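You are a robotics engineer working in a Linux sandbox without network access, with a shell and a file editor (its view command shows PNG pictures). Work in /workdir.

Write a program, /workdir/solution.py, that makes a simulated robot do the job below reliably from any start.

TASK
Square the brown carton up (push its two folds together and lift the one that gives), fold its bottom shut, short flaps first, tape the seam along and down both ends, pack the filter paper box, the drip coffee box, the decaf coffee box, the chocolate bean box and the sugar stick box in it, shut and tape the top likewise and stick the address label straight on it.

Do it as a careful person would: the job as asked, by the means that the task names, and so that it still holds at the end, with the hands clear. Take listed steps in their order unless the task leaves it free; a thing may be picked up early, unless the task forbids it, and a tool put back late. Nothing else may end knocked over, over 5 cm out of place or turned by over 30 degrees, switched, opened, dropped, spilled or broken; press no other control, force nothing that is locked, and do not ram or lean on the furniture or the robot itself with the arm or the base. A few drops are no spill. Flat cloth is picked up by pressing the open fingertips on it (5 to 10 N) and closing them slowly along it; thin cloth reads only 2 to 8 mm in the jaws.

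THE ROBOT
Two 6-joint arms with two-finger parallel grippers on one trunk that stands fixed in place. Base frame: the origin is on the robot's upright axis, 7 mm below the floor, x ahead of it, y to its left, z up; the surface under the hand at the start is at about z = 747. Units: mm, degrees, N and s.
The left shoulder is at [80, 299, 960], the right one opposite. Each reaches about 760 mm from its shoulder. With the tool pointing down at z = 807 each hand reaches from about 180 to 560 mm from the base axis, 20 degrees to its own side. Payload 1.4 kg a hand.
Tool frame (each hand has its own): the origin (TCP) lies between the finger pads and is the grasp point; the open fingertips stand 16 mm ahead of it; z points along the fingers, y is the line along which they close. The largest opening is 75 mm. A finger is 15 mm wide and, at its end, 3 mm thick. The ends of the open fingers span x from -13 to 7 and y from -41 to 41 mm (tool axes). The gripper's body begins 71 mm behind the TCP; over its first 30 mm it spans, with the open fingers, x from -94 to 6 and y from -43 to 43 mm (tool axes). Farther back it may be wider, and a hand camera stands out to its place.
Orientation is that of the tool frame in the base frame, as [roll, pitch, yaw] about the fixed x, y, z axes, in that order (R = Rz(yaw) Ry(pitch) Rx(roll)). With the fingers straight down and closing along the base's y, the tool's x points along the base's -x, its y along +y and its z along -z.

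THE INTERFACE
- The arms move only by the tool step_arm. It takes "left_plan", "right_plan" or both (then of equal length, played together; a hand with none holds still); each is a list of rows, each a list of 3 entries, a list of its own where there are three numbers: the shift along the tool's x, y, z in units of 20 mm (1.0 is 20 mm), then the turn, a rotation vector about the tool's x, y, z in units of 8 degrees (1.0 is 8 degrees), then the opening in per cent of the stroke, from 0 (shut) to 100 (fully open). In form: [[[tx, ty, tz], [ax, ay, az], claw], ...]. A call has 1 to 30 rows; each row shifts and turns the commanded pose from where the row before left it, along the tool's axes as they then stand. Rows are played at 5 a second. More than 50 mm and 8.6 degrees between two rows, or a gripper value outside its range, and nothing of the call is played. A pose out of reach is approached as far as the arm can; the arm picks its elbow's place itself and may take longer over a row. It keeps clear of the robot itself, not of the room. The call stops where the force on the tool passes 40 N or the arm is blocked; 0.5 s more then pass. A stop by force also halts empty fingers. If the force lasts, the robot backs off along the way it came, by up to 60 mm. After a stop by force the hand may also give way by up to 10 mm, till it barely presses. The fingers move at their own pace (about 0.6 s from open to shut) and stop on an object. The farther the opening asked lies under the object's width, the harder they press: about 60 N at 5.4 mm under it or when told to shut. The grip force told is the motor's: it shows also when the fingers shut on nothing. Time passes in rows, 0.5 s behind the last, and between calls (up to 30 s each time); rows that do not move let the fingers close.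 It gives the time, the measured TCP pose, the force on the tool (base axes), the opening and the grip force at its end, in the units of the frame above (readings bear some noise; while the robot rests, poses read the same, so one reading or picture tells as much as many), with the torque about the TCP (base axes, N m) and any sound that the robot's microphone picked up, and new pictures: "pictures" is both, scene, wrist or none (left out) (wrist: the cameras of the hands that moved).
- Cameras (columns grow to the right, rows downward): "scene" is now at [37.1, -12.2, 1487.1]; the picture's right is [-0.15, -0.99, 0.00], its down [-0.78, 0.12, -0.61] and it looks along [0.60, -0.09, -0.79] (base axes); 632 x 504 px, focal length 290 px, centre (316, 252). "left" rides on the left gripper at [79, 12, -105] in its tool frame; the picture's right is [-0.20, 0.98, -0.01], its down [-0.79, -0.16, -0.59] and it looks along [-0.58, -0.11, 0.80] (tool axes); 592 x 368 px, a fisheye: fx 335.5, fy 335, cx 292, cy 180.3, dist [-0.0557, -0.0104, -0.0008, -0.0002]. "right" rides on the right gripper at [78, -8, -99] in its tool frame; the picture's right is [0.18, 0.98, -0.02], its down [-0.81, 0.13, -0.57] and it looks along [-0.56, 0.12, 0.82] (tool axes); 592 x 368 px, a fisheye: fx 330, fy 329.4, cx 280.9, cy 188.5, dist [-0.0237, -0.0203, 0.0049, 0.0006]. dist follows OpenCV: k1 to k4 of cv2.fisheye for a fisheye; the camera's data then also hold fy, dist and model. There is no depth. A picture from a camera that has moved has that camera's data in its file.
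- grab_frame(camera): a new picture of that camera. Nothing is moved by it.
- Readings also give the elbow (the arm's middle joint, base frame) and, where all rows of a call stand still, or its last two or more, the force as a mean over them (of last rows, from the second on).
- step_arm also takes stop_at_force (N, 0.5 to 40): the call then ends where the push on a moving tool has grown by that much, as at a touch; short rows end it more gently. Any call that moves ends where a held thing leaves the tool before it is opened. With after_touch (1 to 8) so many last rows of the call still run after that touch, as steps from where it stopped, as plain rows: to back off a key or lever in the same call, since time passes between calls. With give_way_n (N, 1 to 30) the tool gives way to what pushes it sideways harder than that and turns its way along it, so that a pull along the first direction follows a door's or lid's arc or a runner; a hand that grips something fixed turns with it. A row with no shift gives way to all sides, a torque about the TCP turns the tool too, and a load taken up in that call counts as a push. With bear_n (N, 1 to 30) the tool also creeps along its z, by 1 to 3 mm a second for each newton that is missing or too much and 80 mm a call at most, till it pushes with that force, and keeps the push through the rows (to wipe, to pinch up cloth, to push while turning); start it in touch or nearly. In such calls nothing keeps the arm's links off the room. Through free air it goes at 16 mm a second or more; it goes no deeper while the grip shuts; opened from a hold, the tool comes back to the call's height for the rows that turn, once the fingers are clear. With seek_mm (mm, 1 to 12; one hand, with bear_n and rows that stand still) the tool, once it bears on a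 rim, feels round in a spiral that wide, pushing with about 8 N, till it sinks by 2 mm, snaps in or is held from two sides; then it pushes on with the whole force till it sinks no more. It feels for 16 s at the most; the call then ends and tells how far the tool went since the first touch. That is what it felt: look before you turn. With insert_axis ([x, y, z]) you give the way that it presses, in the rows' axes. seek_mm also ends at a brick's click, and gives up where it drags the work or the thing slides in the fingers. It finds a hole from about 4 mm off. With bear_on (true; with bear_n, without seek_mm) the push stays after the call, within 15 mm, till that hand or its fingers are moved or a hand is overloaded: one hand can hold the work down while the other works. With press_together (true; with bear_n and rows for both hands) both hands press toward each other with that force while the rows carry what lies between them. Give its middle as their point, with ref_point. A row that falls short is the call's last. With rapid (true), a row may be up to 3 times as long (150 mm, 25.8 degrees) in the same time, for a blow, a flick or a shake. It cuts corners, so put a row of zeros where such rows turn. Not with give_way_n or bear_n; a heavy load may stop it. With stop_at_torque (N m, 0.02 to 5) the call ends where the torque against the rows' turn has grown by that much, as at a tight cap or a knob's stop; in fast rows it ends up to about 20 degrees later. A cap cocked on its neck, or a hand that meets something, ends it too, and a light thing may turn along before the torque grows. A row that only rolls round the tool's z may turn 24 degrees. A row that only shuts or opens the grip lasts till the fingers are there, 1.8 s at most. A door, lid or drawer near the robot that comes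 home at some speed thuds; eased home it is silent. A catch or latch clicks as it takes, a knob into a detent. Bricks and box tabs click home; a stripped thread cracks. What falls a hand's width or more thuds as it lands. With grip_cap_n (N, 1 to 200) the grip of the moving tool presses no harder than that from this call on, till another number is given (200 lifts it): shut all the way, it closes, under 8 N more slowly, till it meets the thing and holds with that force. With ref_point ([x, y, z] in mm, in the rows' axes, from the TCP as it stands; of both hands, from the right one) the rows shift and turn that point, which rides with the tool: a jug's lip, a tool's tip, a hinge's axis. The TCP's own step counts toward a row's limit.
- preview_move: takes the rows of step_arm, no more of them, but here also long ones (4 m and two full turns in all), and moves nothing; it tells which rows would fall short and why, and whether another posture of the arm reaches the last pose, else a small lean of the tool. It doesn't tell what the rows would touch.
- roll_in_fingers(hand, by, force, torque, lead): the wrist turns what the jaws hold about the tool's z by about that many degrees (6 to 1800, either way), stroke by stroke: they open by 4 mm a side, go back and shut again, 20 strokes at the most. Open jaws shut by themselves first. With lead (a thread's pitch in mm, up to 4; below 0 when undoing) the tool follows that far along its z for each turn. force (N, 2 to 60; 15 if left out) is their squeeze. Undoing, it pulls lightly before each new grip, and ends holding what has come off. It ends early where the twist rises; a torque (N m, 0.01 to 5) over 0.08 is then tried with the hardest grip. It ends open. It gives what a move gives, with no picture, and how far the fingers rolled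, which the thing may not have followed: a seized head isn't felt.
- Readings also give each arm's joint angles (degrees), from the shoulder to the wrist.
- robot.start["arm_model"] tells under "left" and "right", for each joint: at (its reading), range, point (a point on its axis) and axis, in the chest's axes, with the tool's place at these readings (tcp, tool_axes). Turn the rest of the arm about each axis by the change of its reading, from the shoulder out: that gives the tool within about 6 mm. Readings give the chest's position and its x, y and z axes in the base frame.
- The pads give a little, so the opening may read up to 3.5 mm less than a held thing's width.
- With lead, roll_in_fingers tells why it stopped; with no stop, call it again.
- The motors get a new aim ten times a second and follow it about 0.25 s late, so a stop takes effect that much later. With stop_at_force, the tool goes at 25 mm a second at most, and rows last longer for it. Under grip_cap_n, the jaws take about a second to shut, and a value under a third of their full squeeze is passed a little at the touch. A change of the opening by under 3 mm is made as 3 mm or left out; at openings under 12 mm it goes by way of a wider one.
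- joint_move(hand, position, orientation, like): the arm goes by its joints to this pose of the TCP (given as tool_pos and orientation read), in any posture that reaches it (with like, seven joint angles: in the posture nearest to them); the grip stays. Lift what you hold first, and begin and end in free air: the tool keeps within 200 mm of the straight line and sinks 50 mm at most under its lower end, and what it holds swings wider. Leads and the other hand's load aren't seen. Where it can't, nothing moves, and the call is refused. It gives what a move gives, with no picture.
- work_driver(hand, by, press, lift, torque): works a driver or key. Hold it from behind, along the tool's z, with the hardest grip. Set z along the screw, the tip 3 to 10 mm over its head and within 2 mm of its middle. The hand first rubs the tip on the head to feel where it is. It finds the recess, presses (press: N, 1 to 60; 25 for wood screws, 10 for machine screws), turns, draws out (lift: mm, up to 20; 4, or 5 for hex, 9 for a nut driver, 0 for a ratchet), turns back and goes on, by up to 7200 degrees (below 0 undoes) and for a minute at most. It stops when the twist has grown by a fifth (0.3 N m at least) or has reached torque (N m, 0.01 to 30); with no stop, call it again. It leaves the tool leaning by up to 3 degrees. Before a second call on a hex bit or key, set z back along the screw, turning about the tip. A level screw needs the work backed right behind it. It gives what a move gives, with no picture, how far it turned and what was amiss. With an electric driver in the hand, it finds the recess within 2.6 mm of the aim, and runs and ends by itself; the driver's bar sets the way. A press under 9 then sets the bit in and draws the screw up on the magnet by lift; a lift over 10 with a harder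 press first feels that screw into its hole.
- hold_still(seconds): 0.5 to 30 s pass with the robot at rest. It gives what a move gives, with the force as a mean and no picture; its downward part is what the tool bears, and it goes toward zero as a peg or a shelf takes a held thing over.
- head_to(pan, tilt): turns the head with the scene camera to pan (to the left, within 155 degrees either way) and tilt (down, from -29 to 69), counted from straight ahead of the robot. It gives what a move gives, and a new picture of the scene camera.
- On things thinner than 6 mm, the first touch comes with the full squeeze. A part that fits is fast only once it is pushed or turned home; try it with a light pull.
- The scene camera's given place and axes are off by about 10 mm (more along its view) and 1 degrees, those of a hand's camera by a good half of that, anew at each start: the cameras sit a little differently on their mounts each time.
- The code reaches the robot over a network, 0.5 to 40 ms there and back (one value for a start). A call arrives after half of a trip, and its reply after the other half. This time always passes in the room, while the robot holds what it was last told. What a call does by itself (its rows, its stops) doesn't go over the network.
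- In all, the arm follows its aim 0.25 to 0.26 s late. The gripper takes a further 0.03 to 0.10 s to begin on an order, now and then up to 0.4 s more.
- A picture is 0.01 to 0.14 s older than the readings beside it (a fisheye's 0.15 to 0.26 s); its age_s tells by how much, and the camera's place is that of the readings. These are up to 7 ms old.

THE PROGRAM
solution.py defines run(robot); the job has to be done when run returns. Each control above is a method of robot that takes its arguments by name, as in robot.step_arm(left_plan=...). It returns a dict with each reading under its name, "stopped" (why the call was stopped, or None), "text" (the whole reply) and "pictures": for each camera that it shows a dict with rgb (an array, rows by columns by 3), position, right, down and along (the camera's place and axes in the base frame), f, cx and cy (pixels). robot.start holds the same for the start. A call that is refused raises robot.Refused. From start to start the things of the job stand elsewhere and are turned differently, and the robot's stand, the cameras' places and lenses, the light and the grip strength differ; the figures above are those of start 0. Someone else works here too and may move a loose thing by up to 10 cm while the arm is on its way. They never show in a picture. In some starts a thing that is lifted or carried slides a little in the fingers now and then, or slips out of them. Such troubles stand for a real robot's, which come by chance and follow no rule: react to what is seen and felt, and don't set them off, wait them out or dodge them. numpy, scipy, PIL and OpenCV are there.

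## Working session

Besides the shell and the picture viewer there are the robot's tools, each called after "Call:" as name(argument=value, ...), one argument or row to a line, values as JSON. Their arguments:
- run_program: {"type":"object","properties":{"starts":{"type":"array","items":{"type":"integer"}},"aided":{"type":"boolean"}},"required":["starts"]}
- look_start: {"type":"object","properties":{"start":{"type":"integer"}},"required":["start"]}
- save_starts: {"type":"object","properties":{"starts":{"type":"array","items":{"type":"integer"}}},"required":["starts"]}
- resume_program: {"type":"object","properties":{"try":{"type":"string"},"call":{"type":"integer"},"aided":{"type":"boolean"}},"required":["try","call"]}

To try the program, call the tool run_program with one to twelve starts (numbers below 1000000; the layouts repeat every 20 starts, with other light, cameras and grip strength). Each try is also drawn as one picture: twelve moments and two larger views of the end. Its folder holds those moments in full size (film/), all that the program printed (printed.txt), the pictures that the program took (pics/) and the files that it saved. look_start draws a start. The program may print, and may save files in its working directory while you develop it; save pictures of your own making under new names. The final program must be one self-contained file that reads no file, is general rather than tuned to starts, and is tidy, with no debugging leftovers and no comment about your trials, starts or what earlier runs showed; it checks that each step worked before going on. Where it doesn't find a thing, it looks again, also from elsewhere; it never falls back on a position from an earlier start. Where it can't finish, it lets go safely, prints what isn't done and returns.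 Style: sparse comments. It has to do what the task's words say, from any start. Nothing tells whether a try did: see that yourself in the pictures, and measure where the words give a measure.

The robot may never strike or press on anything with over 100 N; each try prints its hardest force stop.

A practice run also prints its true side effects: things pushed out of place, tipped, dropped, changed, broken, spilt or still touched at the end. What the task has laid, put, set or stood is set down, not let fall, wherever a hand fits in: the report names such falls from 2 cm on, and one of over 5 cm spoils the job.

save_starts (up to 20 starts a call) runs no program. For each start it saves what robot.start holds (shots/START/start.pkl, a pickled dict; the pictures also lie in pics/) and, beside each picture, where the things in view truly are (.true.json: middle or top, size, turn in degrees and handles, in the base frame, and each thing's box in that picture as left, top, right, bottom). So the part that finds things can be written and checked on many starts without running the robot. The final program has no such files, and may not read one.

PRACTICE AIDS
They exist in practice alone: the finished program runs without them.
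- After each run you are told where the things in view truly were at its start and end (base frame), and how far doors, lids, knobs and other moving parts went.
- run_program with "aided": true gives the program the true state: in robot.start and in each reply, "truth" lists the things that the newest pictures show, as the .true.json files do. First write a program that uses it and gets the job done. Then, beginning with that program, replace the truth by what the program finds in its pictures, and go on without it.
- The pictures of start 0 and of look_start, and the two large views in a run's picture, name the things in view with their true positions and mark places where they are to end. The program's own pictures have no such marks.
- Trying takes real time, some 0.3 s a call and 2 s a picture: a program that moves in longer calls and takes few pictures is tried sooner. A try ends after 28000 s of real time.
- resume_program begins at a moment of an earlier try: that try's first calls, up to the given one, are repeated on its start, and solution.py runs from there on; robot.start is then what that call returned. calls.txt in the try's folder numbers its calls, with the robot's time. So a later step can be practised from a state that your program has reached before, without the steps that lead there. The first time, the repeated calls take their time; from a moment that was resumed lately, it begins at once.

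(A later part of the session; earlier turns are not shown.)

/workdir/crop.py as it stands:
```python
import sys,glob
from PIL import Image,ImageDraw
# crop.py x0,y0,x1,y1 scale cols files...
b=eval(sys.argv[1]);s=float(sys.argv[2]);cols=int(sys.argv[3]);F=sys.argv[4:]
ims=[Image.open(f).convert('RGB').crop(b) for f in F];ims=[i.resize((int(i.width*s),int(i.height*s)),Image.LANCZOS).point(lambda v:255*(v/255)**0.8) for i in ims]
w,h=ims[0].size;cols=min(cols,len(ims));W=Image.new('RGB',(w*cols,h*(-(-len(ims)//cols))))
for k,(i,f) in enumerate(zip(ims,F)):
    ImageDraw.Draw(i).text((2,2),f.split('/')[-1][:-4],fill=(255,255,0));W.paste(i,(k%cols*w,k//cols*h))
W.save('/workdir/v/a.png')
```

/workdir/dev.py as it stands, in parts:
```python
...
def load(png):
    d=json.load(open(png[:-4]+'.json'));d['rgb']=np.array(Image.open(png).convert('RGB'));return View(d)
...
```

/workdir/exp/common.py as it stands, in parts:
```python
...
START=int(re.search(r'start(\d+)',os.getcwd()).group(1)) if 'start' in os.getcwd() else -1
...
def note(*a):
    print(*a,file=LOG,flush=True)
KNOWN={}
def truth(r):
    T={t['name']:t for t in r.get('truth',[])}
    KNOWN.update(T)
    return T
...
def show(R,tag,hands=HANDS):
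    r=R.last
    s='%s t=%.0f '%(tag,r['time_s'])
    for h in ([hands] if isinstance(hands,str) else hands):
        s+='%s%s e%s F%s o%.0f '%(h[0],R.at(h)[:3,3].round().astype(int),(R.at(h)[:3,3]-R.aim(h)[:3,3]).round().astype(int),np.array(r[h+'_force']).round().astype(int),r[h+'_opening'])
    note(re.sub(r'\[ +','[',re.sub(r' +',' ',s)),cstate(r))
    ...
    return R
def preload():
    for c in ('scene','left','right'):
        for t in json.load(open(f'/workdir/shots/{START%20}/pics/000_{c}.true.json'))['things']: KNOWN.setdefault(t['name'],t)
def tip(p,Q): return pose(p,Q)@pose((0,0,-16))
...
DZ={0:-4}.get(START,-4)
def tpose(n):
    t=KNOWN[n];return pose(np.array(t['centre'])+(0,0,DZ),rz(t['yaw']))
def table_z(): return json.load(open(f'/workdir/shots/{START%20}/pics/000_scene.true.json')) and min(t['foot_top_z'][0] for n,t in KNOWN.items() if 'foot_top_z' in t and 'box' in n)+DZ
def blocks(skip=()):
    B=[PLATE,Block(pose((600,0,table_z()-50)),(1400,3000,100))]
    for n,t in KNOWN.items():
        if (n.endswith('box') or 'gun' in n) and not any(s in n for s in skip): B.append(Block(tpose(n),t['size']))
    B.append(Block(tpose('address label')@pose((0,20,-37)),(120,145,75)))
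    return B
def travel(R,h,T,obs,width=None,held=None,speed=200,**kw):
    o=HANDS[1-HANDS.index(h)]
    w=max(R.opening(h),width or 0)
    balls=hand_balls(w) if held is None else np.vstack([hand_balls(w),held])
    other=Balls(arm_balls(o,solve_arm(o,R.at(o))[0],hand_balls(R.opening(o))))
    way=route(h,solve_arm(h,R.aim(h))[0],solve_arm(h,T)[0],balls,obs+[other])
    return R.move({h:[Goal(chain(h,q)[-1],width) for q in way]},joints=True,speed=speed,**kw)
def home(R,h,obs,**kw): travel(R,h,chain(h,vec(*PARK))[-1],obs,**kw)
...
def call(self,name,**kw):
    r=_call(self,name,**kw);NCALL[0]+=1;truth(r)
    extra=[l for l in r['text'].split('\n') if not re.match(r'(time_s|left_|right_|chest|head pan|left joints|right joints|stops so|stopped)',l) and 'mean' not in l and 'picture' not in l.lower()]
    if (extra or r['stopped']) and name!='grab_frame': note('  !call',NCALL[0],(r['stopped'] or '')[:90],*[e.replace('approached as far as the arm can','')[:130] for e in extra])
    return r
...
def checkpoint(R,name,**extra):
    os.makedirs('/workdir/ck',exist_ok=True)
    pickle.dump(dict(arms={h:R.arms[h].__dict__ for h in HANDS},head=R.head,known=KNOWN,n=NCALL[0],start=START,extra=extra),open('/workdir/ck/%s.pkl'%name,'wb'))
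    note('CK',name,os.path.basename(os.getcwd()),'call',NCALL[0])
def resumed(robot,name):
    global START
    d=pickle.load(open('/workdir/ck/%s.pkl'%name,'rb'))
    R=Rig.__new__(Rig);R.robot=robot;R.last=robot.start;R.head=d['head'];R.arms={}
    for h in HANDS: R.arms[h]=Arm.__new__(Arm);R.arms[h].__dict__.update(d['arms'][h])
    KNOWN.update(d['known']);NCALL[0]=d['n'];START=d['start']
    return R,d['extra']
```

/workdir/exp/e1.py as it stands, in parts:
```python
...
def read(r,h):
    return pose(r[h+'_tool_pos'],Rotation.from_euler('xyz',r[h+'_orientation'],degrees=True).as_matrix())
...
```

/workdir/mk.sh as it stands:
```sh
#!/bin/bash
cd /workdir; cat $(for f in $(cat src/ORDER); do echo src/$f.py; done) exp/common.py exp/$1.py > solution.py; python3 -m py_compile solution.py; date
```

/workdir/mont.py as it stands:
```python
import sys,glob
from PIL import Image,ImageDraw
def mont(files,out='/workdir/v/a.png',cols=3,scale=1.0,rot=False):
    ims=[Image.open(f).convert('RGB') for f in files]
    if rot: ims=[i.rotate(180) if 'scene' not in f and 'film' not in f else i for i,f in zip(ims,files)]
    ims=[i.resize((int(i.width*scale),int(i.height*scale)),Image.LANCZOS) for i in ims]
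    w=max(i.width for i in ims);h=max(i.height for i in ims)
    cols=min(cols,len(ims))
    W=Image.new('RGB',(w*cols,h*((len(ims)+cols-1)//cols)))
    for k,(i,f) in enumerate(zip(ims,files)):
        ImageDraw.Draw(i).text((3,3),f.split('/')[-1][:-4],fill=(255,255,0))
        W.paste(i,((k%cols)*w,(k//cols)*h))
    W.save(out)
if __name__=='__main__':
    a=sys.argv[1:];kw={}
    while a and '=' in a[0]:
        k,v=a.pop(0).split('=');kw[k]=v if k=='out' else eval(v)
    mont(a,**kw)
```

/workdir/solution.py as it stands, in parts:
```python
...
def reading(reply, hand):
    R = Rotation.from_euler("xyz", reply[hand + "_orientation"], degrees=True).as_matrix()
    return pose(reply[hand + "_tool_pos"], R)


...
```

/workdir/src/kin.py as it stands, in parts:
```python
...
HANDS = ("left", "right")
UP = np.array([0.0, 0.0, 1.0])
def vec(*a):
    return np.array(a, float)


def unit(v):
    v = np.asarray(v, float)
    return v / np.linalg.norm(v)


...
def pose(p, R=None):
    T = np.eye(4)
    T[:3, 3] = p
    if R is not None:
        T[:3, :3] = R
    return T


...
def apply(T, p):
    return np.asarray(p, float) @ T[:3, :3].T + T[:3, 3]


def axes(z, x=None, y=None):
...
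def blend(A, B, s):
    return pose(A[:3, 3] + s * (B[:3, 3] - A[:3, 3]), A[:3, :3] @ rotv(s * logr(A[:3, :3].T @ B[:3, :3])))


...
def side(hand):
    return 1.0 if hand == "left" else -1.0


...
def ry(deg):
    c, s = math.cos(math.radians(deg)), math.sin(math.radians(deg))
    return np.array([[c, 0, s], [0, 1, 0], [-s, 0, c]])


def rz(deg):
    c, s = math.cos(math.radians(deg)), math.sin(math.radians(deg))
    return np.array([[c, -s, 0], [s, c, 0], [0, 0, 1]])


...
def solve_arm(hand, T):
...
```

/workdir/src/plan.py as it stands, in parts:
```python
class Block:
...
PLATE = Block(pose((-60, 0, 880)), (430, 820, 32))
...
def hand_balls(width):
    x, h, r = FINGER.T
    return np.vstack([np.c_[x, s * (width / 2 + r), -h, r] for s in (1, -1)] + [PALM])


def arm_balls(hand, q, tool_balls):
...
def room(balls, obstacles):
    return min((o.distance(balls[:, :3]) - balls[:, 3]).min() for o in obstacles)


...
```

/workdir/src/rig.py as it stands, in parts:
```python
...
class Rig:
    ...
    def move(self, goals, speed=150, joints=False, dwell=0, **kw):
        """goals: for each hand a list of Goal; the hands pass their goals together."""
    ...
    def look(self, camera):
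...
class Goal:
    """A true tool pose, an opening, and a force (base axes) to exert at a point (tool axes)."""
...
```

```bash
cd /workdir && ./L
```

```text
runs/018_start0
a15 t=32 l[439 172 756] e[-3 -3 3] F[1 21 3] o0 r[414 -190 797] e[0 9 0] F[-2 -21 4] o0  C[437  52 748] y-94 t0 bw=163 lw=17 
a22 t=33 l[439 172 756] e[-3 -3 2] F[1 18 2] o0 r[417 -182 819] e[2 12 5] F[-1 -19 6] o0  C[438  52 748] y-93 t0 bw=153 lw=27 
a30 t=35 l[439 173 756] e[-3 -2 2] F[0 17 1] o0 r[419 -170 841] e[4 14 8] F[-2 -16 8] o0  C[438  52 748] y-93 t0 bw=143 lw=37 
a45 t=36 l[442 149 757] e[2 1 1] F[2 12 -2] o0 r[423 -166 872] e[8 20 9] F[-2 -8 8] o0  C[440  27 749] y-93 t0 bw=126 lw=54 
a60 t=38 l[437 117 758] e[-1 -4 1] F[1 6 -1] o0 r[425 -156 895] e[10 25 9] F[-1 -6 8] o0  C[437  -9 750] y-92 t1 bw=106 lw=74 
a75 t=39 l[435 87 763] e[-1 -7 5] F[-2 4 -1] o0 r[424 -143 903] e[9 27 2] F[-2 -2 6] o0  C[435 -39 754] y-91 t3 bw=87 lw=93 
a90 t=41 l[434 59 762] e[0 -9 3] F[-1 3 0] o0 r[420 -140 900] e[4 18 -5] F[1 -2 2] o0  C[432 -69 754] y-93 t3 bw=75 ltf=2 lw=105 
a100 t=42 l[434 46 761] e[0 -4 2] F[-1 4 0] o0 r[415 -139 894] e[-1 11 -9] F[-1 -4 0] o0  C[427 -96 757] y-94 t4 bw=63 ltf=3 lw=117 rw=117 
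CK sq2 018_start0 call 27
steep t=44 l[433 46 761] e[0 -4 2] F[-1 4 -1] o0 r[414 -139 891] e[-2 11 -12] F[0 -3 3] o0  C[426 -98 756] y-94 t4 bw=61 ltf=4 lw=119 rw=119 
left off t=47 l[442 183 834] e[-1 0 -2] F[0 0 -1] o0 r[415 -134 888] e[-1 15 -15] F[-1 0 1] o0  C[426 -97 748] y-94 t0 bw=63 ltf=1 lw=117 rw=117 
a110 t=48 r[414 -112 878] e[-4 13 -19] F[-2 -2 2] o0  C[428 -85 748] y-95 t0 bw=57 ltf=1 lw=123 rw=123 
a120 t=50 r[415 -91 869] e[-4 10 -16] F[-1 -2 1] o0  C[429 -77 748] y-95 t0 bw=51 ltf=1 lw=129 rw=129 
a130 t=52 r[416 -72 858] e[-4 7 -12] F[-1 -2 0] o0  C[429 -70 748] y-95 t0 bw=45 ltf=1 lw=135 rw=135 
a135 t=53 r[417 -68 857] e[-4 2 -4] F[-1 -4 3] o0  C[430 -66 748] y-95 t0 bw=45 ltf=1 lw=135 rw=135 
a125 t=54 r[418 -87 869] e[-2 3 -9] F[2 3 1] o0  C[433 -63 748] y-95 t0 bw=54 ltf=1 lw=126 rw=126 
a110 t=56 r[417 -122 891] e[-1 2 -6] F[2 2 0] o0  C[434 -61 748] y-94 t0 bw=70 ltf=1 lw=110 rw=110 
a100 t=58 r[414 -149 901] e[-2 0 -2] F[1 1 0] o0  C[433 -61 748] y-94 t0 bw=83 ltf=1 lw=97 
off t=60 l[442 183 834] e[-1 0 -2] F[0 0 0] o0 r[417 -179 952] e[1 1 -1] F[0 1 -1] o0  C[433 -61 748] y-94 t0 bw=94 ltf=1 lw=86 
wait t=75 l[442 183 834] e[-1 0 -2] F[1 -1 -2] o0 r[416 -179 952] e[0 1 -2] F[1 0 0] o0  C[433 -61 748] y-94 t0 bw=94 ltf=1 lw=86 
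CK sq3 018_start0 call 39
```

```bash
cd /workdir
cat > src/hug.py <<'E'


LONG, WIDE, HIGH, FLAP = 227.0, 157.0, 101.0, 76.0


def rolled(K, goal, table, ends, steps=12):
    """Poses of the carton from K to goal, just clear of the table; ends: its reach along its own z."""
    corners = np.array([[0, y, z] for y in (-WIDE / 2, WIDE / 2) for z in ends])
    path = [K]
    for s in np.linspace(0, 1, steps + 1):
        T = blend(K, goal, s)
        path.append(pose((0, 0, table + 14 - apply(T, corners)[:, 2].min())) @ T)
    return path + [goal]


def hug_grip(hand, path, obstacles, width=60):
    """Where the open fingertips of this hand bear on its end wall, in the carton's frame."""
    out = math.copysign(1, path[0][1, 0] * side(hand))
    balls = hand_balls(width)
    options = []
    for spin in range(0, 360, 10):
        for tilt in (-40, -30, -20, 20, 30):
            R = axes((-out, 0, 0), x=UP) @ rz(spin) @ ry(tilt)
            corner = (7, 0, 16) if R[0, 0] * out < 0 else (-3, 0, 16)
            H = pose((out * LONG / 2, 0, 0), R) @ pose(-vec(*corner))
            solved = [solve_arm(hand, K @ H) for K in path]
            jump = np.abs(np.diff([q for q, _ in solved], axis=0)).max()
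            options.append((min(min(m for _, m in solved), 45 - jump), H, corner, solved, spin, tilt))
    best = None
    for margin, H, corner, solved, spin, tilt in sorted(options, key=lambda o: -o[0]):
        if margin < 0 or best and margin < best[0]:
            break
        margin = min([margin] + [room(arm_balls(hand, q, balls), obstacles) for q, _ in solved[::2]])
        if not best or margin > best[0]:
            best = (margin, H, corner, out, spin, tilt)
    return best
E
echo "kin cam rig calib plan hug" > src/ORDER
cat > t.py <<'E'
from dev import *
z0=740
obs=[PLATE,Block(pose((600,0,z0-50)),(1400,3000,100))]
def K(x,y,yaw,roll):
    R=rz(yaw)@ry(roll)@axes((1,0,0),x=(0,1,0))
    h={0:WIDE/2,90:HIGH/2+FLAP,180:WIDE/2,270:HIGH/2+7,-90:HIGH/2+7}[roll]
    return pose((x,y,z0+h),R)
for x in (380,430,480):
  for y,yaw in ((0,0),(-60,0),(0,20),(60,30)):
    s=''
    for a,b,ends in ((0,90,(-126,126)),(90,180,(-57,126)),(180,270,(-57,126))):
        p=rolled(K(x,y,yaw,a),K(x,y,yaw,b),z0,ends)
        for h in HANDS:
            g=hug_grip(h,p,obs);s+='%s '%(g and '%2d(%3d,%3d)'%(g[0],g[4],g[5]))
        s+='| '
    p=rolled(K(x,y,yaw,90),K(x,y,yaw,180),z0,ends)[:-1]+rolled(K(x,y,yaw,180),K(x,y,yaw,270),z0,ends)[1:]
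    for h in HANDS:
        g=hug_grip(h,p,obs);s+='%s '%(g and '%2d(%3d,%3d)'%(g[0],g[4],g[5]))
    print(x,y,yaw,s)
E
python3 t.py
```

```text
380 0 0 12(320, 20) 12( 40, 20) | 19(240,-40) 19(120,-40) | 13(140, 30) 13(220, 30) | None None 
380 -60 0 12(320, 30) 12(200,-30) | 17( 50, 30) 17(120,-40) | 18(130, 30) 10(210, 30) | None None 
380 0 20  8(290, 30)  7(190,-40) |  8( 20, 30) 14(100,-40) |  8(110, 30)  9( 10,-40) | None None 
380 60 30  4(280, 30) None |  6( 10, 30)  4( 90,-40) |  0(100, 20)  4(  0,-30) | None None 
430 0 0 11(150,-40) 11(210,-40) | 18(240,-40) 18(120,-40) |  9(150, 30)  9(210, 30) | None None 
430 -60 0 13(320, 20) 12(200,-30) | 19( 60, 30) 21(110,-40) | 19(140, 30) 10( 20,-40) | None None 
430 0 20 12(300, 30)  0(180,-30) | 13( 40, 30)  6( 90,-30) | 12(120, 30)  4(  0,-30) | None None 
430 60 30  8(290, 30) None |  8( 30, 30) None |  8(110, 30) None | None None 
480 0 0 13(160,-40) 13(200,-40) | 21(250,-40) 21(110,-40) | 11(340,-40) 11( 20,-40) | None None 
480 -60 0 15(330, 20) 10(190,-30) | 15( 60, 20) 17(100,-30) | 13(150, 30) 11( 20,-40) | None None 
480 0 20 16(310, 30) None | 20( 50, 30) None | 16(130, 30) None | None None 
480 60 30 13(310, 30) None | 14( 40, 30) None | 13(130, 30) None | None None 
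```

```bash
cd /workdir && cat >> exp/common.py <<'E'
def true_carton(R):
    T=truth(R.call('grab_frame',camera='scene'))
    c=lambda n: vec(*T['brown carton'+n]['centre'])+(0,0,DZ)
    w=[n for n in (' back wall',' left wall',' right wall') if 'brown carton'+n in T]
    z=unit(T['brown carton'+w[0]]['axis']);z=z if w[0]==' right wall' and False else -z
    return T,c,z
def hug_turn(R,K,goal,ends,F=6,width=60):
    z0=table_z();obs=blocks()
    path=rolled(K,goal,z0,ends)
    G={h:hug_grip(h,path,obs,width) for h in HANDS};note('hug',[(round(g[0]),g[4],g[5]) for g in G.values()])
    def at(K,gap=0,f=0,**kw): return {h:Goal(K@pose((g[3]*gap,0,0))@g[1],width,-f*g[3]*K[:3,0],at=g[2],**kw) for h,g in G.items()}
    def do(*S,**kw): R.move({h:[s[h] for s in S] for h in HANDS},**kw)
    body=Block(K@pose((0,0,sum(ends)/2)),(LONG,WIDE,ends[1]-ends[0]))
    for h in HANDS: travel(R,h,at(K,30)[h].T,obs+[body],width)
    do(at(K,0),at(K,0,F),speed=40,dwell=2,pictures='scene');show(R,'hug')
    do(*[at(T,0,F) for T in path[1:8]],speed=60,pictures='scene');show(R,'mid')
    do(*[at(T,0,F) for T in path[8:]],speed=60,dwell=3,pictures='scene');show(R,'down')
    do(at(goal,0,0),at(goal,35),speed=40,dwell=2,pictures='scene');show(R,'released')
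E
cat > exp/e13.py <<'E'
def run(robot):
    R,x=resumed(robot,'sq3');z0=table_z()
    K=pose((433,-66,z0+WIDE/2),rz(-4)@axes((1,0,0),x=(0,1,0)))
    goal=pose((430,-40,z0+HIGH/2+FLAP),rz(12)@axes((0,0,-1),x=(0,1,0)))
    hug_turn(R,K,goal,(-127,127))
    body=Block(goal,(LONG,WIDE,254))
    for h in HANDS: home(R,h,blocks()+[body])
    R.look('scene')
    for n,t in truth(R.last).items():
        if 'carton' in n: note(n[12:],[v for k,v in t.items() if k in ('centre','pivot','axis','now','top','yaw')])
    checkpoint(R,'up',K=goal)
E
./mk.sh e13
```

```text
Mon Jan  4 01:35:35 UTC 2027
```

Call:
resume_program(
  try="018_start0",
  call=39,
  aided=true,
)

```text
start 0: the program crashed; ended at 75 s after 0 calls; force stops 0; side effects: none; picture: runs/019_start0/film.png
truly, at the start (base frame, mm): brown carton middle [436.0, 54.0, 748.0], turned -94.0 degrees; filter paper box middle [618.0, 102.0, 761.0], turned 123.0 degrees; brown carton inside top [392.0, 57.0, 825.0], turned -94.0 degrees; drip coffee box middle [556.0, 224.0, 767.0], turned -10.0 degrees; decaf coffee box middle [620.0, 367.0, 767.0], turned 90.0 degrees; chocolate bean box middle [439.0, 298.0, 764.0], turned 178.0 degrees; sugar stick box middle [324.0, 360.0, 762.0], turned 8.0 degrees; address label middle [374.0, -428.0, 822.0], turned -94.0 degrees; brown carton back bottom flap middle [338.0, -90.0, 758.0], turned to 0.0 degrees (shut 90.0, open 0.0); brown carton front bottom flap middle [348.0, 60.0, 748.0], turned to 0.0 degrees (shut 90.0, open 0.0); brown carton back wall middle [427.0, -95.0, 758.0], turned to 178.0 degrees (shut 90.0, open 0.0); brown carton left bottom flap middle [354.0, 95.0, 755.0], turned to 0.0 degrees (shut 90.0, open 0.0); brown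 carton left wall middle [439.0, 89.0, 755.0], turned to 2.0 degrees (shut 90.0, open 0.0); brown carton back top flap middle [516.0, -101.0, 758.0], turned to 0.0 degrees (shut 90.0, open 0.0); brown carton front top flap middle [525.0, 49.0, 748.0], turned to 0.0 degrees (shut 90.0, open 0.0); brown carton left top flap middle [523.0, 84.0, 755.0], turned to 0.0 degrees (shut 90.0, open 0.0)
truly, at the end (base frame, mm): brown carton middle [433.0, -61.0, 748.0], turned -94.0 degrees; filter paper box middle [623.0, 99.0, 761.0], turned 122.0 degrees; brown carton inside top [389.0, -58.0, 825.0], turned -94.0 degrees; drip coffee box middle [556.0, 224.0, 767.0], turned -10.0 degrees; decaf coffee box middle [620.0, 367.0, 767.0], turned 90.0 degrees; chocolate bean box middle [439.0, 298.0, 764.0], turned 178.0 degrees; sugar stick box middle [324.0, 360.0, 762.0], turned 8.0 degrees; address label middle [374.0, -428.0, 822.0], turned -94.0 degrees; brown carton back wall middle [433.0, -71.0, 902.0], turned to 93.6 degrees (shut 90.0, open 0.0); brown carton left wall middle [442.0, 45.0, 825.0], turned to 86.4 degrees (shut 90.0, open 0.0); brown carton right wall middle [425.0, -178.0, 825.0], turned to 86.4 degrees (shut 90.0, open 0.0); brown carton back bottom flap middle [344.0, -64.0, 902.0], turned to 0.0 degrees (shut 90.0, open 0.0); brown carton right bottom flap middle [340.0, -171.0, 825.0], turned to -0.0 degrees (shut 90.0, open 0.0); brown carton left bottom flap middle [357.0, 52.0, 825.0], turned to -0.0 degrees (shut 90.0, open 0.0); brown carton left top flap middle [526.0, 38.0, 825.0], turned to 1.1 degrees (shut 90.0, open 0.0); brown carton back top flap middle [521.0, -78.0, 902.0], turned to -0.0 degrees (shut 90.0, open 0.0)
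truly, parts that move: brown carton back bottom flap turns from 90 (shut) to 0 (open) degrees: 0 at the start, 0 to 0 on the way, 0 at the end; brown carton front bottom flap turns from 90 (shut) to 0 (open) degrees: 0 at the start, 0 to 0.2 on the way, 0.2 at the end; brown carton back wall turns from 90 (shut) to 0 (open) degrees: 178 at the start, 45 to 178 on the way, 93.6 at the end; brown carton left bottom flap turns from 90 (shut) to 0 (open) degrees: 0 at the start, 0 to 0 on the way, -0 at the end; brown carton left wall turns from 90 (shut) to 0 (open) degrees: 2 at the start, 2 to 135 on the way, 86.4 at the end; brown carton back top flap turns from 90 (shut) to 0 (open) degrees: 0 at the start, 0 to 0 on the way, -0 at the end; brown carton front top flap turns from 90 (shut) to 0 (open) degrees: 0 at the start, 0 to 0 on the way, 0 at the end; brown carton left top flap turns from 90 (shut) to 0 (open) degrees: 0 at the start, 0 to 3.6 on the way, 1.1 at the end
Traceback (most recent call last):
  File "solution.py", line 846, in run
    hug_turn(R,K,goal,(-127,127))
    ~~~~~~~~^^^^^^^^^^^^^^^^^^^^^
  File "solution.py", line 833, in hug_turn
    G={h:hug_grip(h,path,obs,width) for h in HANDS};note('hug',[(round(g[0]),g[4],g[5]) for g in G.values()])
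                                                                       ~^^^
TypeError: 'NoneType' object is not subscriptable
```

```bash
cd /workdir && ./L
```

```text
runs/019_start0
```

```bash
cd /workdir && cat > dry.py <<'E'
import sys,os,pickle,json,runpy,traceback,numpy as np
from scipy.spatial.transform import Rotation as Ro
n=int(sys.argv[1]) if len(sys.argv)>1 else 0
os.makedirs(f'/tmp/dry_start{n}',exist_ok=True);os.chdir(f'/tmp/dry_start{n}');os.environ['DRY']='1'
class Dry:
    class Refused(Exception): pass
    def __init__(s):
        s.start=pickle.load(open(f'/workdir/shots/{n%20}/start.pkl','rb'));s.start['stopped']=None
        s.r=dict(s.start,text='');s.dry=True
    def put(s,h,p,R): s.r[h+'_tool_pos']=p;s.r[h+'_orientation']=R.as_euler('xyz',degrees=True)
    def step_arm(s,**kw):
        for h in ('left','right'):
            if h+'_plan' in kw:
                p=np.array(s.r[h+'_tool_pos'],float);R=Ro.from_euler('xyz',s.r[h+'_orientation'],degrees=True)
                for t,a,w in kw[h+'_plan']:
                    p=p+R.apply(np.array(t)*20);R=R*Ro.from_rotvec(np.array(a)*8,degrees=True)
                s.put(h,p,R);s.r[h+'_opening']=w*0.75;k=len(kw[h+'_plan'])
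        s.r['time_s']+=0.5+k/5
        return dict(s.r)
    def __getattr__(s,name): return lambda **kw: dict(s.r)
try: runpy.run_path('/workdir/solution.py')['run'](Dry());print('dry ok')
except Exception: print(''.join(traceback.format_exc().splitlines(True)[-9:])[-1200:])
os.system('grep -v "t=" log.txt | tail -8 | cut -c1-200; tail -1 log.txt | cut -c1-60')
E
python3 - <<'E'
s=open('exp/common.py').read()
s=s.replace("    os.makedirs('/workdir/ck'","    if 'DRY' in os.environ: return\n    os.makedirs('/workdir/ck'")
s=s.replace("    KNOWN.update(d['known'])","    if 'DRY' in os.environ:\n        for h in HANDS: robot.put(h,R.arms[h].sent[:3,3],Rotation.from_matrix(R.arms[h].sent[:3,:3]));robot.r[h+'_opening']=R.arms[h].width\n        R.last=dict(robot.r)\n    KNOWN.update(d['known'])")
s=s.replace("        if (n.endswith('box') or 'gun' in n) and not any(s in n for s in skip): B.append(Block(tpose(n),t['size']))","        if (n.endswith('box') or 'gun' in n) and not any(s in n for s in skip): B+=[Block(tpose(n),t['size'])] if 'box' in n else [Block(tpose(n)@pose(p),z) for p,z in (((-90,-18,-5),(135,24,40)),((31,8,0),(112,112,58)),((115,-35,0),(80,50,58)))]")
s=s.replace("def preload():\n","def preload():\n    for n,t in json.load(open(f'/workdir/cal/{START%20}_truth.json')).items(): KNOWN.setdefault(n,t)\n")
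open('exp/common.py','w').write(s)
s=open('src/hug.py').read()
s=s.replace("    options = []\n","    spot = vec(out * LONG / 2, 0, 0) + (path[0][2, :3] + path[-1][2, :3]) * (0, 25, 8)\n    options = []\n").replace("pose((out * LONG / 2, 0, 0), R)","pose(spot, R)")
open('src/hug.py','w').write(s)
E
sed -i 's/; date/; python3 dry.py $2; date +%H:%M/' mk.sh; ./mk.sh e13
```

```text
    try: runpy.run_path('/workdir/solution.py')['run'](Dry());print('dry ok')
         ~~~~~~~~~~~~~~~~~~~~~~~~~~~~~~~~~~~~~~~~~~~~~^^^^^^^
  File "/workdir/solution.py", line 852, in run
    hug_turn(R,K,goal,(-127,127))
    ~~~~~~~~^^^^^^^^^^^^^^^^^^^^^
  File "/workdir/solution.py", line 839, in hug_turn
    G={h:hug_grip(h,path,obs,width) for h in HANDS};note('hug',[(round(g[0]),g[4],g[5]) for g in G.values()])
                                                                       ~^^^
TypeError: 'NoneType' object is not subscriptable

01:36
```

```bash
cd /workdir && sed -i 's/        if margin < 0 or best and margin < best\[0\]:/        if best and margin < best[0]:/' src/hug.py && sed -i 's/rz(12)@axes/rz(5)@axes/; s/(430,-40,z0/(420,-50,z0/' exp/e13.py && ./mk.sh e13
```

```text
hug [(18, 320, 30), (1, 200, -40)]
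  !call 40  
  !call 41  
  !call 42  
  !call 43  
  !call 44  
down t=21 l[437 66 883] e[-1 -15 1] F[0 0 0] o60 r[451 -160 
  File "/workdir/solution.py", line 841, in do
    def do(*S,**kw): R.move({h:[s[h] for s in S] for h in HANDS},**kw)
                     ~~~~~~^^^^^^^^^^^^^^^^^^^^^^^^^^^^^^^^^^^^^^^^^^^
  File "/workdir/solution.py", line 329, in move
    self.arms[h].motor_angles(g.T)
    ~~~~~~~~~~~~~~~~~~~~~~~~~^^^^^
  File "/workdir/solution.py", line 233, in motor_angles
    raise Trouble("the %s hand cannot reach %s" % (self.hand, T[:3, 3].round()))
<run_path>.Trouble: the right hand cannot reach [ 461. -212.  882.]

01:36
```

```bash
cd /workdir && sed -i 's/rz(5)@axes/rz(0)@axes/; s/(420,-50,z0/(420,-20,z0/' exp/e13.py && sed -i 's/at(goal,35)/at(goal,20)/; s/at(K,30)/at(K,20)/; s/if not re.match(r.(time_s/if l and not re.match(r'"'"'(time_s/' exp/common.py && ./mk.sh e13
```

```text
hug [(18, 150, -30), (6, 20, 20)]
released t=23 l[446 134 875] e[0 3 -4] F[0 0 0] o60 r[446 -1
dry ok
01:37
```

Call:
resume_program(
  try="018_start0",
  call=39,
  aided=true,
)

```text
start 0: the program ran to its end; ended at 107 s after 10 calls; force stops 0; side effects: none; picture: runs/020_start0/film.png
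truly, at the start (base frame, mm): brown carton middle [436.0, 54.0, 748.0], turned -94.0 degrees; filter paper box middle [618.0, 102.0, 761.0], turned 123.0 degrees; brown carton inside top [392.0, 57.0, 825.0], turned -94.0 degrees; drip coffee box middle [556.0, 224.0, 767.0], turned -10.0 degrees; decaf coffee box middle [620.0, 367.0, 767.0], turned 90.0 degrees; chocolate bean box middle [439.0, 298.0, 764.0], turned 178.0 degrees; sugar stick box middle [324.0, 360.0, 762.0], turned 8.0 degrees; address label middle [374.0, -428.0, 822.0], turned -94.0 degrees; brown carton back bottom flap middle [338.0, -90.0, 758.0], turned to 0.0 degrees (shut 90.0, open 0.0); brown carton front bottom flap middle [348.0, 60.0, 748.0], turned to 0.0 degrees (shut 90.0, open 0.0); brown carton back wall middle [427.0, -95.0, 758.0], turned to 178.0 degrees (shut 90.0, open 0.0); brown carton left bottom flap middle [354.0, 95.0, 755.0], turned to 0.0 degrees (shut 90.0, open 0.0); brown carton left wall middle [439.0, 89.0, 755.0], turned to 2.0 degrees (shut 90.0, open 0.0); brown carton back top flap middle [516.0, -101.0, 758.0], turned to 0.0 degrees (shut 90.0, open 0.0); brown carton front top flap middle [525.0, 49.0, 748.0], turned to 0.0 degrees (shut 90.0, open 0.0); brown carton left top flap middle [523.0, 84.0, 755.0], turned to 0.0 degrees (shut 90.0, open 0.0)
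truly, at the end (base frame, mm): brown carton middle [431.0, 0.0, 748.0], turned -92.0 degrees; filter paper box middle [623.0, 99.0, 761.0], turned 122.0 degrees; brown carton inside top [387.0, 2.0, 825.0], turned -92.0 degrees; drip coffee box middle [556.0, 224.0, 767.0], turned -10.0 degrees; decaf coffee box middle [620.0, 367.0, 767.0], turned 90.0 degrees; chocolate bean box middle [439.0, 298.0, 764.0], turned 178.0 degrees; sugar stick box middle [324.0, 360.0, 762.0], turned 8.0 degrees; address label middle [374.0, -428.0, 822.0], turned -94.0 degrees; label feeder middle [407.0, -430.0, 784.0], turned -94.0 degrees; red tape gun middle [468.0, -283.0, 776.0], turned 6.0 degrees; slate coaster middle [440.0, 673.0, 751.0], turned 35.0 degrees; brown carton right bottom flap middle [340.0, -150.0, 811.0], turned to -0.0 degrees (shut 90.0, open 0.0); roast sample tin middle [350.0, -766.0, 778.0], turned -94.0 degrees; brown carton right wall middle [425.0, -153.0, 811.0], turned to 55.8 degrees (shut 90.0, open 0.0); brown carton back bottom flap middle [339.0, -80.0, 876.0], turned to 0.1 degrees (shut 90.0, open 0.0); brown carton right top flap middle [510.0, -156.0, 811.0], turned to 0.4 degrees (shut 90.0, open 0.0)
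truly, parts that move: brown carton back bottom flap turns from 90 (shut) to 0 (open) degrees: 0 at the start, 0 to 0.1 on the way, 0.1 at the end; brown carton front bottom flap turns from 90 (shut) to 0 (open) degrees: 0 at the start, 0 to 0.2 on the way, 0.2 at the end; brown carton back wall turns from 90 (shut) to 0 (open) degrees: 178 at the start, 90.3 to 178 on the way, 132.3 at the end; brown carton left bottom flap turns from 90 (shut) to 0 (open) degrees: 0 at the start, 0 to 0 on the way, -0 at the end; brown carton left wall turns from 90 (shut) to 0 (open) degrees: 2 at the start, 2 to 89.7 on the way, 47.7 at the end; brown carton back top flap turns from 90 (shut) to 0 (open) degrees: 0 at the start, 0 to 0 on the way, 0 at the end; brown carton front top flap turns from 90 (shut) to 0 (open) degrees: 0 at the start, 0 to 1.1 on the way, 1.1 at the end; brown carton left top flap turns from 90 (shut) to 0 (open) degrees: 0 at the start, 0 to 1.1 on the way, 1.1 at the end
```

```bash
cd /workdir && ./L; python3 crop.py 130,130,500,400 1.1 3 $(ls -d runs/* | tail -1)/pics/*scene.png
```

```text
runs/020_start0
hug [(18, 150, -30), (6, 20, 20)]
hug t=90 l[430 67 845] e[-2 1 -2] F[-1 7 1] o60 r[411 -194 846] e[-2 0 -2] F[0 -7 1] o60  C[435 -69 748] y-95 t0 bw=90 ltf=1 lw=90 rw=90 
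mid t=93 l[436 76 930] e[-7 -12 4] F[-2 0 1] o60 r[424 -158 933] e[-8 15 3] F[-2 1 -1] o60  C[431  -4 748] y-93 t0 bw=104 ltf=1 lw=76 rw=76 
down t=97 l[441 100 882] e[-5 -11 2] F[0 0 2] o60 r[444 -130 893] e[-2 19 13] F[0 0 1] o60  C[430   2 748] y-92 t0 bw=123 ltf=1 lw=57 rw=57 
released t=99 l[446 132 879] e[0 1 0] F[-2 -1 -1] o60 r[446 -168 880] e[0 1 0] F[-1 2 0] o60  C[430   1 748] y-92 t0 bw=132 ltf=1 lw=48 rw=48 
 [[431.0, 0.0, 748.0], -92.0]
 inside [[387.0, 2.0, 825.0], -92.0]
 right bottom flap [[340.0, -150.0, 811.0], [0.02, 0.56, -0.83], [378.0, -151.0, 811.0], -0.0]
 right wall [[425.0, -153.0, 811.0], [-1.0, 0.04, 0.0], [427.0, -109.0, 750.0], 55.8]
 back bottom flap [[339.0, -80.0, 876.0], [-0.04, -1.0, 0.0], [377.0, -82.0, 876.0], 0.1]
CK up 020_start0 call 49
```

View /workdir/v/a.png

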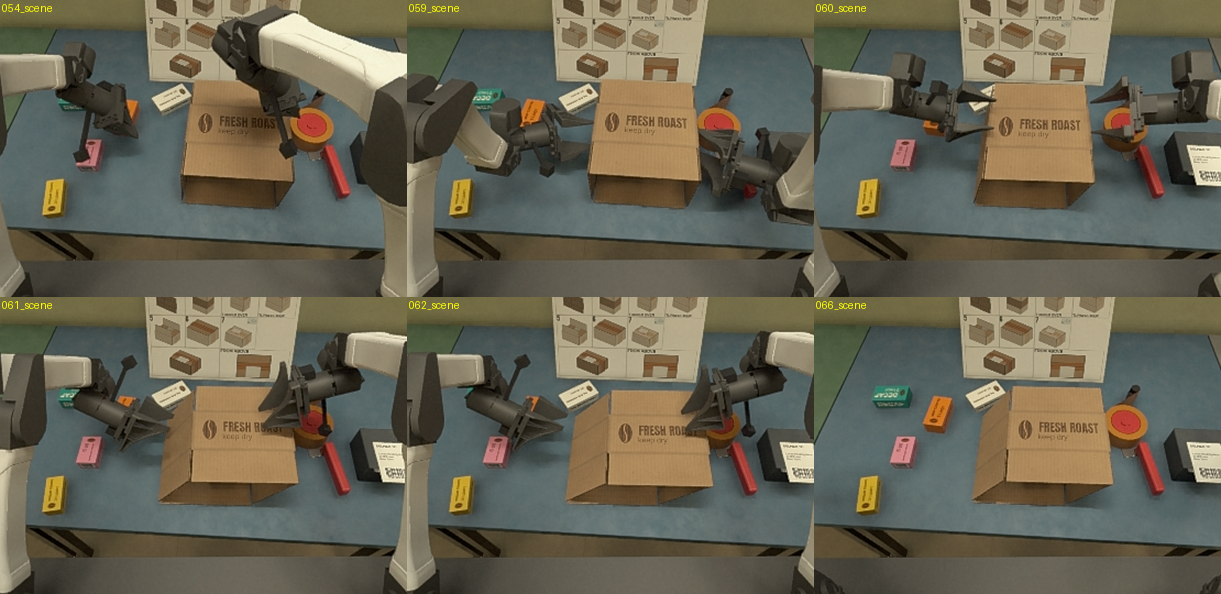

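```bash
cd /workdir && python3 - <<'E'
s=open('exp/common.py').read()
s=s.replace("    do(*[at(T,0,F) for T in path[1:8]]","    if fine:\n        for T in path[1:fine]: do(at(T,0,F),speed=60,pictures='both');show(R,'')\n        return\n    do(*[at(T,0,F) for T in path[1:8]]").replace("F=6,width=60)","F=6,width=60,fine=0)")
open('exp/common.py','w').write(s)
s=open('exp/e13.py').read()
open('exp/e14.py','w').write(s[:s.index("    body=")].replace("127))","127),fine=8)"))
E
./mk.sh e14
```

```text
hug [(18, 150, -30), (6, 20, 20)]
 t=20 l[438 77 929] e[-5 -11 3] F[0 0 0] o60 r[426 -155 933]
dry ok
01:38
```

Call:
resume_program(
  try="018_start0",
  call=39,
  aided=true,
)

```text
start 0: the program ran to its end; ended at 97 s after 11 calls; force stops 0; side effects: none; picture: runs/021_start0/film.png
truly, at the start (base frame, mm): brown carton middle [436.0, 54.0, 748.0], turned -94.0 degrees; filter paper box middle [618.0, 102.0, 761.0], turned 123.0 degrees; brown carton inside top [392.0, 57.0, 825.0], turned -94.0 degrees; drip coffee box middle [556.0, 224.0, 767.0], turned -10.0 degrees; decaf coffee box middle [620.0, 367.0, 767.0], turned 90.0 degrees; chocolate bean box middle [439.0, 298.0, 764.0], turned 178.0 degrees; sugar stick box middle [324.0, 360.0, 762.0], turned 8.0 degrees; address label middle [374.0, -428.0, 822.0], turned -94.0 degrees; brown carton back bottom flap middle [338.0, -90.0, 758.0], turned to 0.0 degrees (shut 90.0, open 0.0); brown carton front bottom flap middle [348.0, 60.0, 748.0], turned to 0.0 degrees (shut 90.0, open 0.0); brown carton back wall middle [427.0, -95.0, 758.0], turned to 178.0 degrees (shut 90.0, open 0.0); brown carton left bottom flap middle [354.0, 95.0, 755.0], turned to 0.0 degrees (shut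 90.0, open 0.0); brown carton left wall middle [439.0, 89.0, 755.0], turned to 2.0 degrees (shut 90.0, open 0.0); brown carton back top flap middle [516.0, -101.0, 758.0], turned to 0.0 degrees (shut 90.0, open 0.0); brown carton front top flap middle [525.0, 49.0, 748.0], turned to 0.0 degrees (shut 90.0, open 0.0); brown carton left top flap middle [523.0, 84.0, 755.0], turned to 0.0 degrees (shut 90.0, open 0.0)
truly, at the end (base frame, mm): brown carton middle [428.0, -10.0, 748.0], turned -92.0 degrees; filter paper box middle [623.0, 99.0, 761.0], turned 122.0 degrees; drip coffee box middle [556.0, 224.0, 767.0], turned -10.0 degrees; decaf coffee box middle [620.0, 367.0, 767.0], turned 90.0 degrees; chocolate bean box middle [439.0, 298.0, 764.0], turned 178.0 degrees; sugar stick box middle [324.0, 360.0, 762.0], turned 8.0 degrees; address label middle [374.0, -428.0, 822.0], turned -94.0 degrees; brown carton left wall middle [433.0, 87.0, 824.0], turned to 78.1 degrees (shut 90.0, open 0.0); brown carton back wall middle [427.0, -41.0, 899.0], turned to 101.9 degrees (shut 90.0, open 0.0); brown carton right wall middle [423.0, -137.0, 823.0], turned to 78.1 degrees (shut 90.0, open 0.0); brown carton left top flap middle [517.0, 82.0, 824.0], turned to 1.1 degrees (shut 90.0, open 0.0); brown carton back top flap middle [516.0, -44.0, 899.0], turned to 0.1 degrees (shut 90.0, open 0.0); brown carton right top flap middle [508.0, -140.0, 823.0], turned to 0.4 degrees (shut 90.0, open 0.0); brown carton right bottom flap middle [338.0, -133.0, 823.0], turned to -0.0 degrees (shut 90.0, open 0.0); brown carton left bottom flap middle [348.0, 90.0, 824.0], turned to -0.0 degrees (shut 90.0, open 0.0); brown carton back bottom flap middle [338.0, -37.0, 899.0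], turned to 0.1 degrees (shut 90.0, open 0.0)
truly, parts that move: brown carton back bottom flap turns from 90 (shut) to 0 (open) degrees: 0 at the start, 0 to 0.1 on the way, 0.1 at the end; brown carton front bottom flap turns from 90 (shut) to 0 (open) degrees: 0 at the start, 0 to 0.2 on the way, 0.2 at the end; brown carton back wall turns from 90 (shut) to 0 (open) degrees: 178 at the start, 90.2 to 178 on the way, 101.9 at the end; brown carton left bottom flap turns from 90 (shut) to 0 (open) degrees: 0 at the start, 0 to 0 on the way, -0 at the end; brown carton left wall turns from 90 (shut) to 0 (open) degrees: 2 at the start, 2 to 89.8 on the way, 78.1 at the end; brown carton back top flap turns from 90 (shut) to 0 (open) degrees: 0 at the start, 0 to 0.1 on the way, 0.1 at the end; brown carton front top flap turns from 90 (shut) to 0 (open) degrees: 0 at the start, 0 to 1.2 on the way, 1.2 at the end; brown carton left top flap turns from 90 (shut) to 0 (open) degrees: 0 at the start, 0 to 1.1 on the way, 1.1 at the end
```

```bash
cd /workdir && ./L; D=$(ls -d runs/* | tail -1); python3 mont.py scale=0.6 cols=4 $(ls $D/pics/*left.png | tail -7 | sed -n '1p;3p;4p;5p') $(ls $D/pics/*right.png | tail -7 | sed -n '1p;3p;4p;5p')
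```

```text
runs/021_start0
hug [(18, 150, -30), (6, 20, 20)]
hug t=90 l[431 66 845] e[-1 1 -3] F[0 6 0] o60 r[411 -194 846] e[-2 0 -1] F[0 -7 1] o60  C[435 -70 748] y-95 t0 bw=90 ltf=1 lw=90 rw=90 
 t=91 l[432 67 856] e[-1 2 -5] F[2 6 -2] o60 r[411 -194 859] e[-2 1 -2] F[-1 -6 -2] o60  C[434 -69 760] y-95 t1 bw=90 ltf=1 lw=90 rw=90 
 t=92 l[434 69 876] e[-1 0 -2] F[-1 4 -1] o60 r[416 -188 879] e[0 3 0] F[0 -3 -2] o60  C[433 -65 765] y-94 t8 bw=98 ltf=1 lw=82 rw=82 
 t=93 l[433 69 893] e[-3 -3 1] F[0 4 -1] o60 r[422 -184 901] e[2 4 6] F[0 -4 -1] o60  C[434 -60 775] y-91 t14 bw=105 ltf=1 lw=75 rw=75 
 t=94 l[433 71 906] e[-5 -6 1] F[0 2 -2] o60 r[423 -178 913] e[0 6 5] F[0 -3 -1] o60  C[434 -54 781] y-90 t17 bw=109 ltf=1 lw=71 rw=71 
 t=95 l[432 73 915] e[-7 -7 1] F[0 1 -2] o60 r[423 -171 921] e[-3 9 3] F[-1 -1 -2] o60  C[432 -44 784] y-89 t19 bw=113 ltf=1 lw=67 rw=67 
 t=96 l[434 74 925] e[-7 -10 4] F[-1 1 0] o60 r[423 -163 925] e[-7 13 0] F[-2 0 -1] o60  C[430 -36 781] y-89 t17 bw=110 ftf=1 ltf=1 lw=70 rw=70 
 t=97 l[436 75 930] e[-6 -12 4] F[-1 0 0] o60 r[425 -157 932] e[-8 15 2] F[0 0 -1] o60  C[428 -10 748] y-92 t0 bw=102 ltf=1 lw=78 rw=78 
```

View /workdir/v/a.png

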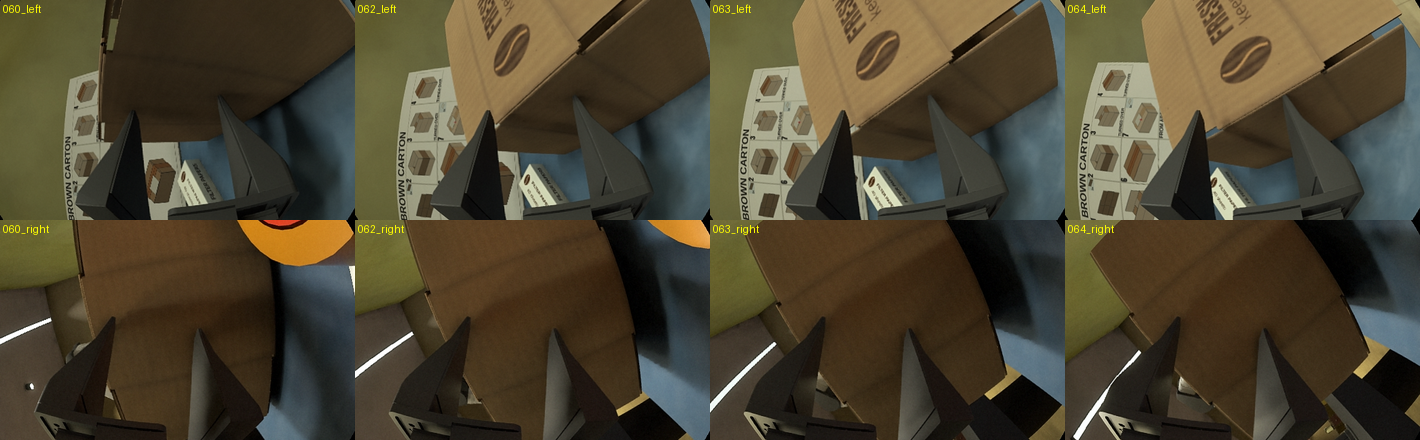

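```bash
cd /workdir && D=$(ls -d runs/* | tail -1); ls $D/pics | grep png | tail -22 | tr '\n' ' '; ls $D/film; python3 mont.py cols=2 $D/pics/060_left.png $D/pics/061_left.png $D/pics/060_scene.png $D/pics/062_scene.png
```

```text
059_scene.png 060_left.png 060_right.png 060_scene.png 061_left.png 061_right.png 061_scene.png 062_left.png 062_right.png 062_scene.png 063_left.png 063_right.png 063_scene.png 064_left.png 064_right.png 064_scene.png 065_left.png 065_right.png 065_scene.png 066_left.png 066_right.png 066_scene.png 00_75s.png
01_75s.png
02_84s.png
03_90s.png
04_91s.png
05_92s.png
06_93s.png
07_94s.png
08_95s.png
09_96s.png
10_97s.png
11_97s.png
```

View /workdir/v/a.png

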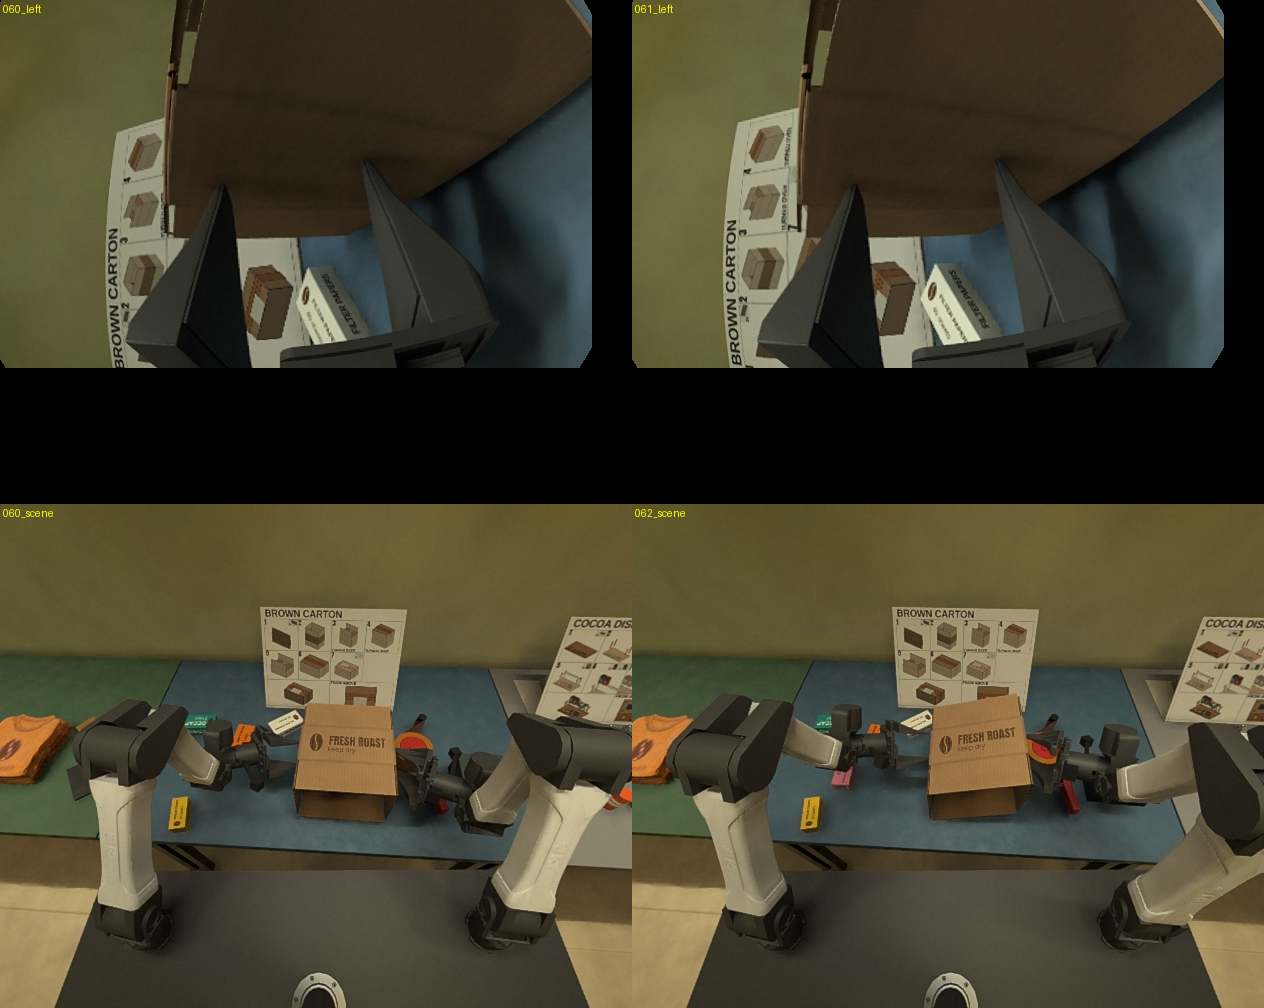

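```bash
cd /workdir && cat > exp/e14.py <<'E'
def run(robot):
    R,x=resumed(robot,'sq3');z0=table_z()
    K=pose((433,-66,z0+WIDE/2),rz(-4)@axes((1,0,0),x=(0,1,0)))
    goal=pose((420,-20,z0+HIGH/2+FLAP),axes((0,0,-1),x=(0,1,0)))
    at,do,path=hug_turn(R,K,goal,(-127,127),fine=1)
    up=lambda z: pose((0,0,z))@K
    for z,F in ((12,6),(12,4),(12,3),(12,2),(12,1),(0,0),(0,10),(15,10),(35,10),(60,10),(35,10)):
        do(at(up(z),0,F),speed=60,dwell=4,pictures='scene');show(R,'%d %d'%(z,F))
    for T in path[2:9]: do(at(T,0,10),speed=60,pictures='scene');show(R,'')
E
sed -i "s/show(R,'')\n        return/X/; s/^        return$/        return at,do,path/" exp/common.py; ./mk.sh e14
```

```text
hug [(18, 150, -30), (6, 20, 20)]
 t=39 l[434 73 934] e[-10 -19 6] F[0 0 0] o60 r[424 -141 940
dry ok
01:39
```

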